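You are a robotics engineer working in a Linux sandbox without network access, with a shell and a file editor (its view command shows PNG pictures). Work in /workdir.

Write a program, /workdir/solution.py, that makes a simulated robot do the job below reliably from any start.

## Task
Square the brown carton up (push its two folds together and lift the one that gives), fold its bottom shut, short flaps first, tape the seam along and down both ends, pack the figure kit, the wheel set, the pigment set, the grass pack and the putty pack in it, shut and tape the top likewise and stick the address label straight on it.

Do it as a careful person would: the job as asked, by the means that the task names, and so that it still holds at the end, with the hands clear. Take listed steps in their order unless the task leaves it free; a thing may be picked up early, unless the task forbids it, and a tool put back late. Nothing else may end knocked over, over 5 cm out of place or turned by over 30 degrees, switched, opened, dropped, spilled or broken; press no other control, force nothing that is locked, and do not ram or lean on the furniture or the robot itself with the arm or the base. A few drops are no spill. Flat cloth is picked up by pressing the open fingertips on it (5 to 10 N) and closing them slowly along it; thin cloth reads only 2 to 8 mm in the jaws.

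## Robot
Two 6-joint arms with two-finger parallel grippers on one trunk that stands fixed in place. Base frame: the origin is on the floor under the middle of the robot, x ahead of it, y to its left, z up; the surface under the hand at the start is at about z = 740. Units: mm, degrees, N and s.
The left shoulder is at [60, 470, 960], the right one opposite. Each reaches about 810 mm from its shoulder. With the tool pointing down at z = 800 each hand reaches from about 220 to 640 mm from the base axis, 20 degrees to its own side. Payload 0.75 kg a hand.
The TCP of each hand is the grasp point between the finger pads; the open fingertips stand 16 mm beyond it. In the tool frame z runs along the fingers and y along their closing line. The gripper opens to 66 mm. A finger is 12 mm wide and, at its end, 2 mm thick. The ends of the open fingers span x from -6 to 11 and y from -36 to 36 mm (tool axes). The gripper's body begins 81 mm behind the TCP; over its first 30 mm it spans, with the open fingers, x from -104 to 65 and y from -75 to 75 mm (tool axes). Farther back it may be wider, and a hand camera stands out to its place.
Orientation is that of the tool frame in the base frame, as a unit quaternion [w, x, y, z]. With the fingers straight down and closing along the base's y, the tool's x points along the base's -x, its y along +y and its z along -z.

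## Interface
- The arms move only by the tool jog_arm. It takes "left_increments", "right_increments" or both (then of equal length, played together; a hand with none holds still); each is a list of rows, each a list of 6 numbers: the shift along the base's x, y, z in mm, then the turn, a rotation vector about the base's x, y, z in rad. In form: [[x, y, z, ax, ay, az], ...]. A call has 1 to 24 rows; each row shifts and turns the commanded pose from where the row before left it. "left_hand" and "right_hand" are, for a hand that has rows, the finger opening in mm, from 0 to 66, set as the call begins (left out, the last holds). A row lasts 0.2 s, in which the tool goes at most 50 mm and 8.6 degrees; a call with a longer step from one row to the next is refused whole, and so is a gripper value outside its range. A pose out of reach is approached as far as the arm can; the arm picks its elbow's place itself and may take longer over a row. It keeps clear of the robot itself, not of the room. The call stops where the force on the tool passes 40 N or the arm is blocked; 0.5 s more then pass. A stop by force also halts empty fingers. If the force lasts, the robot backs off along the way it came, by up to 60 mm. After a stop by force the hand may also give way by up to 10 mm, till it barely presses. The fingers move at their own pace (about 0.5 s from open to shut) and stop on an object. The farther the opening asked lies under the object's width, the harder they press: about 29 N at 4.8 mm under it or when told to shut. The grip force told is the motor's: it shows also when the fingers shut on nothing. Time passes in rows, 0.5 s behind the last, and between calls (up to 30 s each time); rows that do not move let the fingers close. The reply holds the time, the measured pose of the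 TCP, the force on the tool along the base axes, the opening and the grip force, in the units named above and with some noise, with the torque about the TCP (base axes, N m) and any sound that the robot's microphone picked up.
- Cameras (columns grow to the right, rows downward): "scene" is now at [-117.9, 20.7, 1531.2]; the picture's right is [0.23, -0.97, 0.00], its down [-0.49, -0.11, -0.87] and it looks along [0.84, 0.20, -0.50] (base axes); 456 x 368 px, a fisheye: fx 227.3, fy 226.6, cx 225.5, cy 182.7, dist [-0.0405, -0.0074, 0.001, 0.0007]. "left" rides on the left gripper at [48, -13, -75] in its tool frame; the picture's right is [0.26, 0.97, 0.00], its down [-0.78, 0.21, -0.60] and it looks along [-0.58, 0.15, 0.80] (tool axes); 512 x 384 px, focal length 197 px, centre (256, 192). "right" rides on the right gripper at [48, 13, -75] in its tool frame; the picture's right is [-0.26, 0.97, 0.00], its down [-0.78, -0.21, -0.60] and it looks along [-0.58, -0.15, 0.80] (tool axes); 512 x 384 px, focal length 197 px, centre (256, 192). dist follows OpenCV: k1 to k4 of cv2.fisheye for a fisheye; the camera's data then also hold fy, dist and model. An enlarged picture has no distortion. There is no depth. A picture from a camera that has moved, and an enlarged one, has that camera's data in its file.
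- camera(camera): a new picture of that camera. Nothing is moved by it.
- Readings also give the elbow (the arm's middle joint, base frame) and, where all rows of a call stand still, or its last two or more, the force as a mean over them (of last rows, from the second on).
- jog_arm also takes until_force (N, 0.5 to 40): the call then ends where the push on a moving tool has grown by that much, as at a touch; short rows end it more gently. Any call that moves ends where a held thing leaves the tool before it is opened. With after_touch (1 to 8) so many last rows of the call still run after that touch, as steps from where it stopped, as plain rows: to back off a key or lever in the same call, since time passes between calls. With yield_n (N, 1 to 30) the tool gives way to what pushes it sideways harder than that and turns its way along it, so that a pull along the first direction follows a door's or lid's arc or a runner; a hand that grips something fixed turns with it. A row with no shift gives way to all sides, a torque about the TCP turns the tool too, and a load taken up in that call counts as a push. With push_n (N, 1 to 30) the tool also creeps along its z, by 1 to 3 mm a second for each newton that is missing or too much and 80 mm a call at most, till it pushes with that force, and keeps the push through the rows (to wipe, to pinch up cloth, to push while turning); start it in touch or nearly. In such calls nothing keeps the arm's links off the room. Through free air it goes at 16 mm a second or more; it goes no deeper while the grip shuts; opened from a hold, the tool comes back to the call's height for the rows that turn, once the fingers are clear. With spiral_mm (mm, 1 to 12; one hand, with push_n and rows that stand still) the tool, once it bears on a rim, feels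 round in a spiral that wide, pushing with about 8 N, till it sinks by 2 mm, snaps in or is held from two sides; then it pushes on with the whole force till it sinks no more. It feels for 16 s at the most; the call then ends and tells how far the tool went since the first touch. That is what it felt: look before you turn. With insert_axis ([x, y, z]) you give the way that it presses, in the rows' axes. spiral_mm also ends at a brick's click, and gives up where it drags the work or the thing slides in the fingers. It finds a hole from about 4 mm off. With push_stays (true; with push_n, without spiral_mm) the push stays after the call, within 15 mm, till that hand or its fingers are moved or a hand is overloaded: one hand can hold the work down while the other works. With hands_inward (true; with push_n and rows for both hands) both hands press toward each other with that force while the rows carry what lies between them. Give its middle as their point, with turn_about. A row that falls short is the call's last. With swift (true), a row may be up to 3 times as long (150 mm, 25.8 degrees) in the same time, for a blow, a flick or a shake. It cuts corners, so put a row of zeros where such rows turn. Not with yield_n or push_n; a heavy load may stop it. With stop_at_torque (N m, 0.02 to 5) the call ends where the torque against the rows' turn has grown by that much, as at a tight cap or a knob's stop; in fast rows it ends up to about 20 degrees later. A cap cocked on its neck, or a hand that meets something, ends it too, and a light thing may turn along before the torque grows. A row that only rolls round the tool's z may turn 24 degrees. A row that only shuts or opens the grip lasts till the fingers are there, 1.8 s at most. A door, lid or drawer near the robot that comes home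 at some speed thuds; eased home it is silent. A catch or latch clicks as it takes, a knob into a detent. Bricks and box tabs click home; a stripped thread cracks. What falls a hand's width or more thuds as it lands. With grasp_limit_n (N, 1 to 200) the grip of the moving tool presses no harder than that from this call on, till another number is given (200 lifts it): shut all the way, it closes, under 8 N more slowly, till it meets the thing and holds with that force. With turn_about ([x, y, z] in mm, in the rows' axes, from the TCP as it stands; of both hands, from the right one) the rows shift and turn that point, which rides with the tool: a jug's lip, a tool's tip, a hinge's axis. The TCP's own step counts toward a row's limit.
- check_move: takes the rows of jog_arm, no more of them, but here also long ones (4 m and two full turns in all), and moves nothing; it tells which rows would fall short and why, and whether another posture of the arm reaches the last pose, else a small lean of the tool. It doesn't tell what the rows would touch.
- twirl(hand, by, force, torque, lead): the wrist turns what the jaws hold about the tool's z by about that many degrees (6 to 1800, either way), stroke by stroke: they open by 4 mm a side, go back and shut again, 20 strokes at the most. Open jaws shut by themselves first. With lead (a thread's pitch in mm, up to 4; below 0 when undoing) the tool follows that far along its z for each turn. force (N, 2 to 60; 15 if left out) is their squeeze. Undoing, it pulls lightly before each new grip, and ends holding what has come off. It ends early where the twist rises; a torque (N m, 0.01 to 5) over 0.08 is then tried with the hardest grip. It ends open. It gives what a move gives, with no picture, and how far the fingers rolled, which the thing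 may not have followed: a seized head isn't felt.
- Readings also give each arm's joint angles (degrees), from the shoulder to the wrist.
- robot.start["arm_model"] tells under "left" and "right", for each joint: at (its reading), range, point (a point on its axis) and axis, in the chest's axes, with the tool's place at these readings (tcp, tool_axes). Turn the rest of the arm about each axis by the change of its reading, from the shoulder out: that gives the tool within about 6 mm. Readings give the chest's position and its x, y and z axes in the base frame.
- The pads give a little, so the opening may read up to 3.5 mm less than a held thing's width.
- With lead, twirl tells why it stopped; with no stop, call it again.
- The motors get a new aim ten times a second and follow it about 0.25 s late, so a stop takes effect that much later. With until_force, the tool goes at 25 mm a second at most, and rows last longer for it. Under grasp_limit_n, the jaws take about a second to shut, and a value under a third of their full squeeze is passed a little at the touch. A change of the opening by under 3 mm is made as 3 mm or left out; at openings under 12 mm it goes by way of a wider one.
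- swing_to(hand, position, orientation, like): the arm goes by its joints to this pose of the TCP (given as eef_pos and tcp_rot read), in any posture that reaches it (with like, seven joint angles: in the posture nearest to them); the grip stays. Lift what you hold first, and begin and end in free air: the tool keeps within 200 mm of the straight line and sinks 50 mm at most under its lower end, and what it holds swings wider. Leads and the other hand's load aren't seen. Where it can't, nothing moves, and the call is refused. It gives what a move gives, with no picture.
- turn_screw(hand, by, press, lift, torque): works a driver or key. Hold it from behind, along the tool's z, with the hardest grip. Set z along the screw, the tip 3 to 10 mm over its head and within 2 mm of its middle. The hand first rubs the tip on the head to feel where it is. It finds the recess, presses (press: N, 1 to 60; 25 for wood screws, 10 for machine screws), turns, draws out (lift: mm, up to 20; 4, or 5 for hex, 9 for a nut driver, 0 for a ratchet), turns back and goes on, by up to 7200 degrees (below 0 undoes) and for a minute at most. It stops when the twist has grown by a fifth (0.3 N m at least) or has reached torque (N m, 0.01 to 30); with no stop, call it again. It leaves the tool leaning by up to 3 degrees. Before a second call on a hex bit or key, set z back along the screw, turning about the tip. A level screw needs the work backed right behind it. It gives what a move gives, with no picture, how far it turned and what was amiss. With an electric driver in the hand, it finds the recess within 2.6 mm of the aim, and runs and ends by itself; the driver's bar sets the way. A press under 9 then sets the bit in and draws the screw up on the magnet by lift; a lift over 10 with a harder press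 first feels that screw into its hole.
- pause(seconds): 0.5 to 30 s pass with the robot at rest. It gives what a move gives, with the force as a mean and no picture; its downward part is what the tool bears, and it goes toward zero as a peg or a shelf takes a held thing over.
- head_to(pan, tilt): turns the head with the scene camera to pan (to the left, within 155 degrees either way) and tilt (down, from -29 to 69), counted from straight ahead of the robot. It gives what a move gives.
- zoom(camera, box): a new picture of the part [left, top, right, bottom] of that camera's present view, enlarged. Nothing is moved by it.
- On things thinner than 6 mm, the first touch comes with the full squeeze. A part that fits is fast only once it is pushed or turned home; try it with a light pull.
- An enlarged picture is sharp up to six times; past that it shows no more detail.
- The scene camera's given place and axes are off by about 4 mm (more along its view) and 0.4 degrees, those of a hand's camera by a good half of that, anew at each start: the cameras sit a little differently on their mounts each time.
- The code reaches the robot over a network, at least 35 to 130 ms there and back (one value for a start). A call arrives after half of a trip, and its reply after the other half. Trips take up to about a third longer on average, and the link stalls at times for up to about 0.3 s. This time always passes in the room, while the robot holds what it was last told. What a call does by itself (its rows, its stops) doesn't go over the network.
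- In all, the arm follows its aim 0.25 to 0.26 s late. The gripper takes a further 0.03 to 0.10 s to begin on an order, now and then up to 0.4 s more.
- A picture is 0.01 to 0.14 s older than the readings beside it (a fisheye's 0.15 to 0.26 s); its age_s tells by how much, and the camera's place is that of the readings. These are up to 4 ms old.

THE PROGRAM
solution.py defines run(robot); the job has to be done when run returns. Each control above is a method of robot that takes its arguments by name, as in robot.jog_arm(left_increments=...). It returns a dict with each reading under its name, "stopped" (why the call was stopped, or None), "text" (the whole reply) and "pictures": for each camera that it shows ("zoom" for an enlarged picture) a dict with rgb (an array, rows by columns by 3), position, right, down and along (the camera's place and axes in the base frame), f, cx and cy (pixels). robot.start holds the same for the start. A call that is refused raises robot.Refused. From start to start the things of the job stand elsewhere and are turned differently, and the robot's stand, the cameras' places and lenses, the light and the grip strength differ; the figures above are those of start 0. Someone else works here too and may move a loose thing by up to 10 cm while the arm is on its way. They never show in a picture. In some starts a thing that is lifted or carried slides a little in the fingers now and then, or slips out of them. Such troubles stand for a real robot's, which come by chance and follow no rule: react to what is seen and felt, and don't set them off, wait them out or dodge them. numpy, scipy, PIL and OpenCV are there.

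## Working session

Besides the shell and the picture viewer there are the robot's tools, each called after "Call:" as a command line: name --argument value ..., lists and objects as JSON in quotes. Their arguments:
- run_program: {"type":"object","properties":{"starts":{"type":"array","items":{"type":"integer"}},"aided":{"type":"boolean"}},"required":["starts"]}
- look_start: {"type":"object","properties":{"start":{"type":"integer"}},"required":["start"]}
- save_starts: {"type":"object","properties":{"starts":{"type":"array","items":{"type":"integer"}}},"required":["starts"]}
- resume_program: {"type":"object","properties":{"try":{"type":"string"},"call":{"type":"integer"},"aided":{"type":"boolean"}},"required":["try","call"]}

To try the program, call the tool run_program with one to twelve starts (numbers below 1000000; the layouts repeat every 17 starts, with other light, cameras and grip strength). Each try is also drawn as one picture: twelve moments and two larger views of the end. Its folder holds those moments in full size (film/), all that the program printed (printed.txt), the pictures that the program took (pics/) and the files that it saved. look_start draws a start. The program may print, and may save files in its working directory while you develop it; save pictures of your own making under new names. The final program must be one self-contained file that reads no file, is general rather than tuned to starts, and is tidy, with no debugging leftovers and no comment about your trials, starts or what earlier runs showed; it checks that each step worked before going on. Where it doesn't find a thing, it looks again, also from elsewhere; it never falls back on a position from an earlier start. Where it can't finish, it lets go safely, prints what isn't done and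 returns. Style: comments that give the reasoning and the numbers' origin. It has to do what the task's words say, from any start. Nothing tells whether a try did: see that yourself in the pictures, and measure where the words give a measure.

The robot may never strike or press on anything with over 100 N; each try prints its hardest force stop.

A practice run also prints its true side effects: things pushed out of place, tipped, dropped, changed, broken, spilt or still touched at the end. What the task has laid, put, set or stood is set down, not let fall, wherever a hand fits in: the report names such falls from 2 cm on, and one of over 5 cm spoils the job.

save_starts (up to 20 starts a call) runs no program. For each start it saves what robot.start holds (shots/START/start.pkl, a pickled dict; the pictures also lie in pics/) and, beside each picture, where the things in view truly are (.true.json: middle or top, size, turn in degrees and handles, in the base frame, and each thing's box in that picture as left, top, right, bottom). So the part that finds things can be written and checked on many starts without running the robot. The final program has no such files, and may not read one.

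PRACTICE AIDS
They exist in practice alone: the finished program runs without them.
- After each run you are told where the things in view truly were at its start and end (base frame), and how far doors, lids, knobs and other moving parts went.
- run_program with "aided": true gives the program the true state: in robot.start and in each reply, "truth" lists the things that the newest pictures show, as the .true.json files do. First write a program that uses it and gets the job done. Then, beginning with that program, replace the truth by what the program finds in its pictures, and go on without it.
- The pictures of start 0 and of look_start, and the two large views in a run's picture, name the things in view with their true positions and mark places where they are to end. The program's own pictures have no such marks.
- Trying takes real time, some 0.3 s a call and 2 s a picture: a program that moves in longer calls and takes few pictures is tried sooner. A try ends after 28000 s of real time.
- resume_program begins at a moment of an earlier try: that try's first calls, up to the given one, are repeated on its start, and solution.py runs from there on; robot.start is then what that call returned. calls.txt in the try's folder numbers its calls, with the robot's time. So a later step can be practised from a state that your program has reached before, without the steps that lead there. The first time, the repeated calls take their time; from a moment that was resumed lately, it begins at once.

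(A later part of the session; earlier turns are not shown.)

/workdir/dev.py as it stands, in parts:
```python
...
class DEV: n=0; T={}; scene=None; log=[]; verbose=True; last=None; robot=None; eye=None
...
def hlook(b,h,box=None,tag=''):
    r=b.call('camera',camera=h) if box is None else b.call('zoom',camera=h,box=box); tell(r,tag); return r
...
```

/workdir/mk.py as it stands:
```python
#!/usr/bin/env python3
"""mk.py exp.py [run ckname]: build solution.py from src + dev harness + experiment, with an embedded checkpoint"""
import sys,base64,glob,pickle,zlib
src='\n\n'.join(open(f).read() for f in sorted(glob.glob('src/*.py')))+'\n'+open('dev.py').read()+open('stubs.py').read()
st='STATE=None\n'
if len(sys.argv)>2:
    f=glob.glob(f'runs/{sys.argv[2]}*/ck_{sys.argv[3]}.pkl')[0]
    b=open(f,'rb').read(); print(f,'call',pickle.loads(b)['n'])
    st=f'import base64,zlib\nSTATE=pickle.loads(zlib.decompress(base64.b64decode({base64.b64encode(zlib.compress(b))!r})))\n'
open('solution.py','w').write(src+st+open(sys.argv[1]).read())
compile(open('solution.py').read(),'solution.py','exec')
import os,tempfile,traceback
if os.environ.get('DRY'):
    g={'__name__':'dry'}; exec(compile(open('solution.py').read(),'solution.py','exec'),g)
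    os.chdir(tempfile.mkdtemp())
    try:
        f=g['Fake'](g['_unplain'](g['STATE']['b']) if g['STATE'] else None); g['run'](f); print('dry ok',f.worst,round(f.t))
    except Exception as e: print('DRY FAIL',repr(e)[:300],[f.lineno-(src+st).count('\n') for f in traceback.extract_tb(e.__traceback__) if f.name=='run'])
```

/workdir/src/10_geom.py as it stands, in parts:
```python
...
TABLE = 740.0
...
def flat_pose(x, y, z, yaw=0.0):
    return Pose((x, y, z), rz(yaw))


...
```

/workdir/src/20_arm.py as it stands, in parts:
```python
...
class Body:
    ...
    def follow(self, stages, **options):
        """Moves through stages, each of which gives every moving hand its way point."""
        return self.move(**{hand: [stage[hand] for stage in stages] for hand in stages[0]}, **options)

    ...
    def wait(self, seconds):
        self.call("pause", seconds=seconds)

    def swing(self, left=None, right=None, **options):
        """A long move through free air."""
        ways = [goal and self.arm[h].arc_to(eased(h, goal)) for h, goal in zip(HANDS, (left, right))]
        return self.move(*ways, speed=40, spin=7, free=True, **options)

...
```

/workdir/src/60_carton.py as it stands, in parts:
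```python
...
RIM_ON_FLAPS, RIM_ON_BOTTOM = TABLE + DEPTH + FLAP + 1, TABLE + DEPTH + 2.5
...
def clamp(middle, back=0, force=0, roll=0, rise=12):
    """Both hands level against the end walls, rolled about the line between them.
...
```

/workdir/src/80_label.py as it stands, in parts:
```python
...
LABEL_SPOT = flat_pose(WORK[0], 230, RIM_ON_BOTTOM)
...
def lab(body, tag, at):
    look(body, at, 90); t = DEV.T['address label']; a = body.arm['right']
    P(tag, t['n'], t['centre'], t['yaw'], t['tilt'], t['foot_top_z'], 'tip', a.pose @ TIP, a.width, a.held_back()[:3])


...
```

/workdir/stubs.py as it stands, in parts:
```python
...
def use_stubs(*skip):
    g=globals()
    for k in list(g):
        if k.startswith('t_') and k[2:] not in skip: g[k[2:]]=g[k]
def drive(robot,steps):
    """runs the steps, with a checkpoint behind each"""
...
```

```bash
cd /workdir && cat > e1.py <<'E'
def tipit(body,eye):
    box=find_box(eye,RIM_ON_BOTTOM,LABEL_SPOT); start=box+-42*Z
    force, aloft = 11, flat_pose(350,150, TABLE + 200)
    body.swing(**clamp(start + 170 * Z, 45,0,-180), grip={"left": 66, "right": 0})
    body.follow([clamp(start + 30 * Z, 35,0,-180), clamp(start, 12,0,-180)], free=True)
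    body.follow([clamp(start, 0, f,-180) for f in (0, force)], speed=4)
    body.follow([clamp(start + 20 * Z, 0, force,-180), clamp(aloft, 0, force,-180)], speed=10)
    for a,b in ((-180,-90),(-90,-45),(-45,0),(0,-180)):
        body.follow([clamp(aloft, 0, force, r) for r in np.linspace(a, b, 9)], speed=15, spin=5)
        body.wait(1); hlook(body,'left'); hlook(body,'right'); lab(body,b,aloft.p)
def run(robot):
    DEV.verbose=False; DEV.rim=RIM_ON_BOTTOM
    use_stubs(); drive(robot,[tipit])
E
python3 mk.py e1.py 080 over
```

```text
runs/080_start6/ck_over.pkl call 736
```

Call:
resume_program --try "080_start6" --call 736 --aided true

```text
start 6: the program ran to its end; ended at 1592 s after 28 calls; force stops 0; side effects: show carton right is still touched; show carton left is still touched; picture: runs/082_start6/film.png
truly, at the start (base frame, mm): figure kit middle [265.0, 110.0, 753.0], turned -90.0 degrees; brown carton inside top [287.0, -96.0, 818.0], turned -66.0 degrees; wheel set middle [634.0, 166.0, 755.0], turned 7.0 degrees; pigment set middle [586.0, -171.0, 757.0], turned 34.0 degrees; grass pack middle [352.0, 132.0, 752.0], turned -102.0 degrees; putty pack middle [541.0, 185.0, 754.0], turned 39.0 degrees; address label middle [559.0, -47.0, 815.0], turned -91.0 degrees; brown carton left wall middle [309.0, -48.0, 748.0], turned to 2.0 degrees (shut 90.0, open 0.0); brown carton front bottom flap middle [247.0, -114.0, 742.0], turned to 0.0 degrees (shut 90.0, open 0.0); brown carton left bottom flap middle [236.0, -81.0, 748.0], turned to 0.0 degrees (shut 90.0, open 0.0); brown carton back wall middle [385.0, -216.0, 751.0], turned to 178.0 degrees (shut 90.0, open 0.0); brown carton front top flap middle [399.0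, -45.0, 742.0], turned to 0.0 degrees (shut 90.0, open 0.0); brown carton left top flap middle [381.0, -15.0, 748.0], turned to 0.0 degrees (shut 90.0, open 0.0); brown carton back bottom flap middle [309.0, -251.0, 751.0], turned to 0.0 degrees (shut 90.0, open 0.0); brown carton back top flap middle [461.0, -182.0, 751.0], turned to 0.0 degrees (shut 90.0, open 0.0); label feeder middle [585.0, -48.0, 777.0], turned -91.0 degrees
truly, at the end (base frame, mm): brown carton middle [429.0, 150.0, 929.0], turned -90.0 degrees; address label middle [310.0, 117.0, 976.0], turned 3.0 degrees; brown carton left wall middle [352.0, 262.0, 935.0], turned to 89.8 degrees (shut 90.0, open 0.0); brown carton right wall middle [352.0, 38.0, 924.0], turned to 89.8 degrees (shut 90.0, open 0.0); brown carton right top flap middle [352.0, 74.0, 967.0], turned to 89.8 degrees (shut 90.0, open 0.0); brown carton left top flap middle [352.0, 222.0, 975.0], turned to 89.8 degrees (shut 90.0, open 0.0); brown carton left bottom flap middle [352.0, 226.0, 891.0], turned to 89.7 degrees (shut 90.0, open 0.0); brown carton right bottom flap middle [352.0, 79.0, 884.0], turned to 89.7 degrees (shut 90.0, open 0.0); brown carton back top flap middle [313.0, 148.0, 975.0], turned to 90.0 degrees (shut 90.0, open 0.0); brown carton front top flap middle [391.0, 148.0, 975.0], turned to 90.1 degrees (shut 90.0, open 0.0); brown carton back bottom flap middle [313.0, 152.0, 883.0], turned to 89.9 degrees (shut 90.0, open 0.0); brown carton front bottom flap middle [391.0, 153.0, 884.0], turned to 89.9 degrees (shut 90.0, open 0.0); brown carton back wall middle [275.0, 150.0, 929.0], turned to 90.3 degrees (shut 90.0, open 0.0); label feeder middle [574.0, -3.0, 777.0], turned -118.0 degrees
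truly, parts that move: brown carton left wall turns from 90 (shut) to 0 (open) degrees: 2 at the start, 2 to 89.8 on the way, 89.8 at the end; brown carton front bottom flap turns from 90 (shut) to 0 (open) degrees: 0 at the start, 0 to 90 on the way, 89.9 at the end; brown carton left bottom flap turns from 90 (shut) to 0 (open) degrees: 0 at the start, 0 to 89.7 on the way, 89.7 at the end; brown carton back wall turns from 90 (shut) to 0 (open) degrees: 178 at the start, 90.2 to 178 on the way, 90.3 at the end; brown carton front top flap turns from 90 (shut) to 0 (open) degrees: 0 at the start, 0 to 90.2 on the way, 90.1 at the end; brown carton left top flap turns from 90 (shut) to 0 (open) degrees: 0 at the start, 0 to 89.9 on the way, 89.8 at the end; brown carton back bottom flap turns from 90 (shut) to 0 (open) degrees: 0 at the start, 0 to 90 on the way, 89.9 at the end; brown carton back top flap turns from 90 (shut) to 0 (open) degrees: 0 at the start, 0 to 90.2 on the way, 90 at the end
```

```bash
cd /workdir && N=90 W=170 ./G 082 | grep -v ' T C';  ./M 082 6 226
```

```text
== 082_start6
737 T box C[428, 233, 787] yaw-91 tilt90 bt=90 bw=90 ft=90 gun[401, -481, 769] -7 0 lt=90 lw=90 rt=90 rw=90
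748 -90 748 [396.0, 120.0, 975.0] 91.0 90 [933.0, 1016.0] tip [353.6 34.4 931.6] 0.0 [3. -2.2 -8.2]
753 -45 753 [411.0, 122.0, 928.0] 175.0 135 [896.0, 961.0] tip [353.4 33.1 927.3] 0.0 [2.7 -2.7 -12. ]
758 0 758 [392.0, 124.0, 889.0] 177.0 177 [885.0, 894.0] tip [348.9 34.6 930.4] 0.0 [-1.5 -0.9 -8.7]
764 -180 764 [310.0, 117.0, 976.0] 3.0 3 [974.0, 978.0] tip [354.9 32. 928.5] 0.0 [4.9 -3.3 -11.3]
764 CK tipit t=0
```

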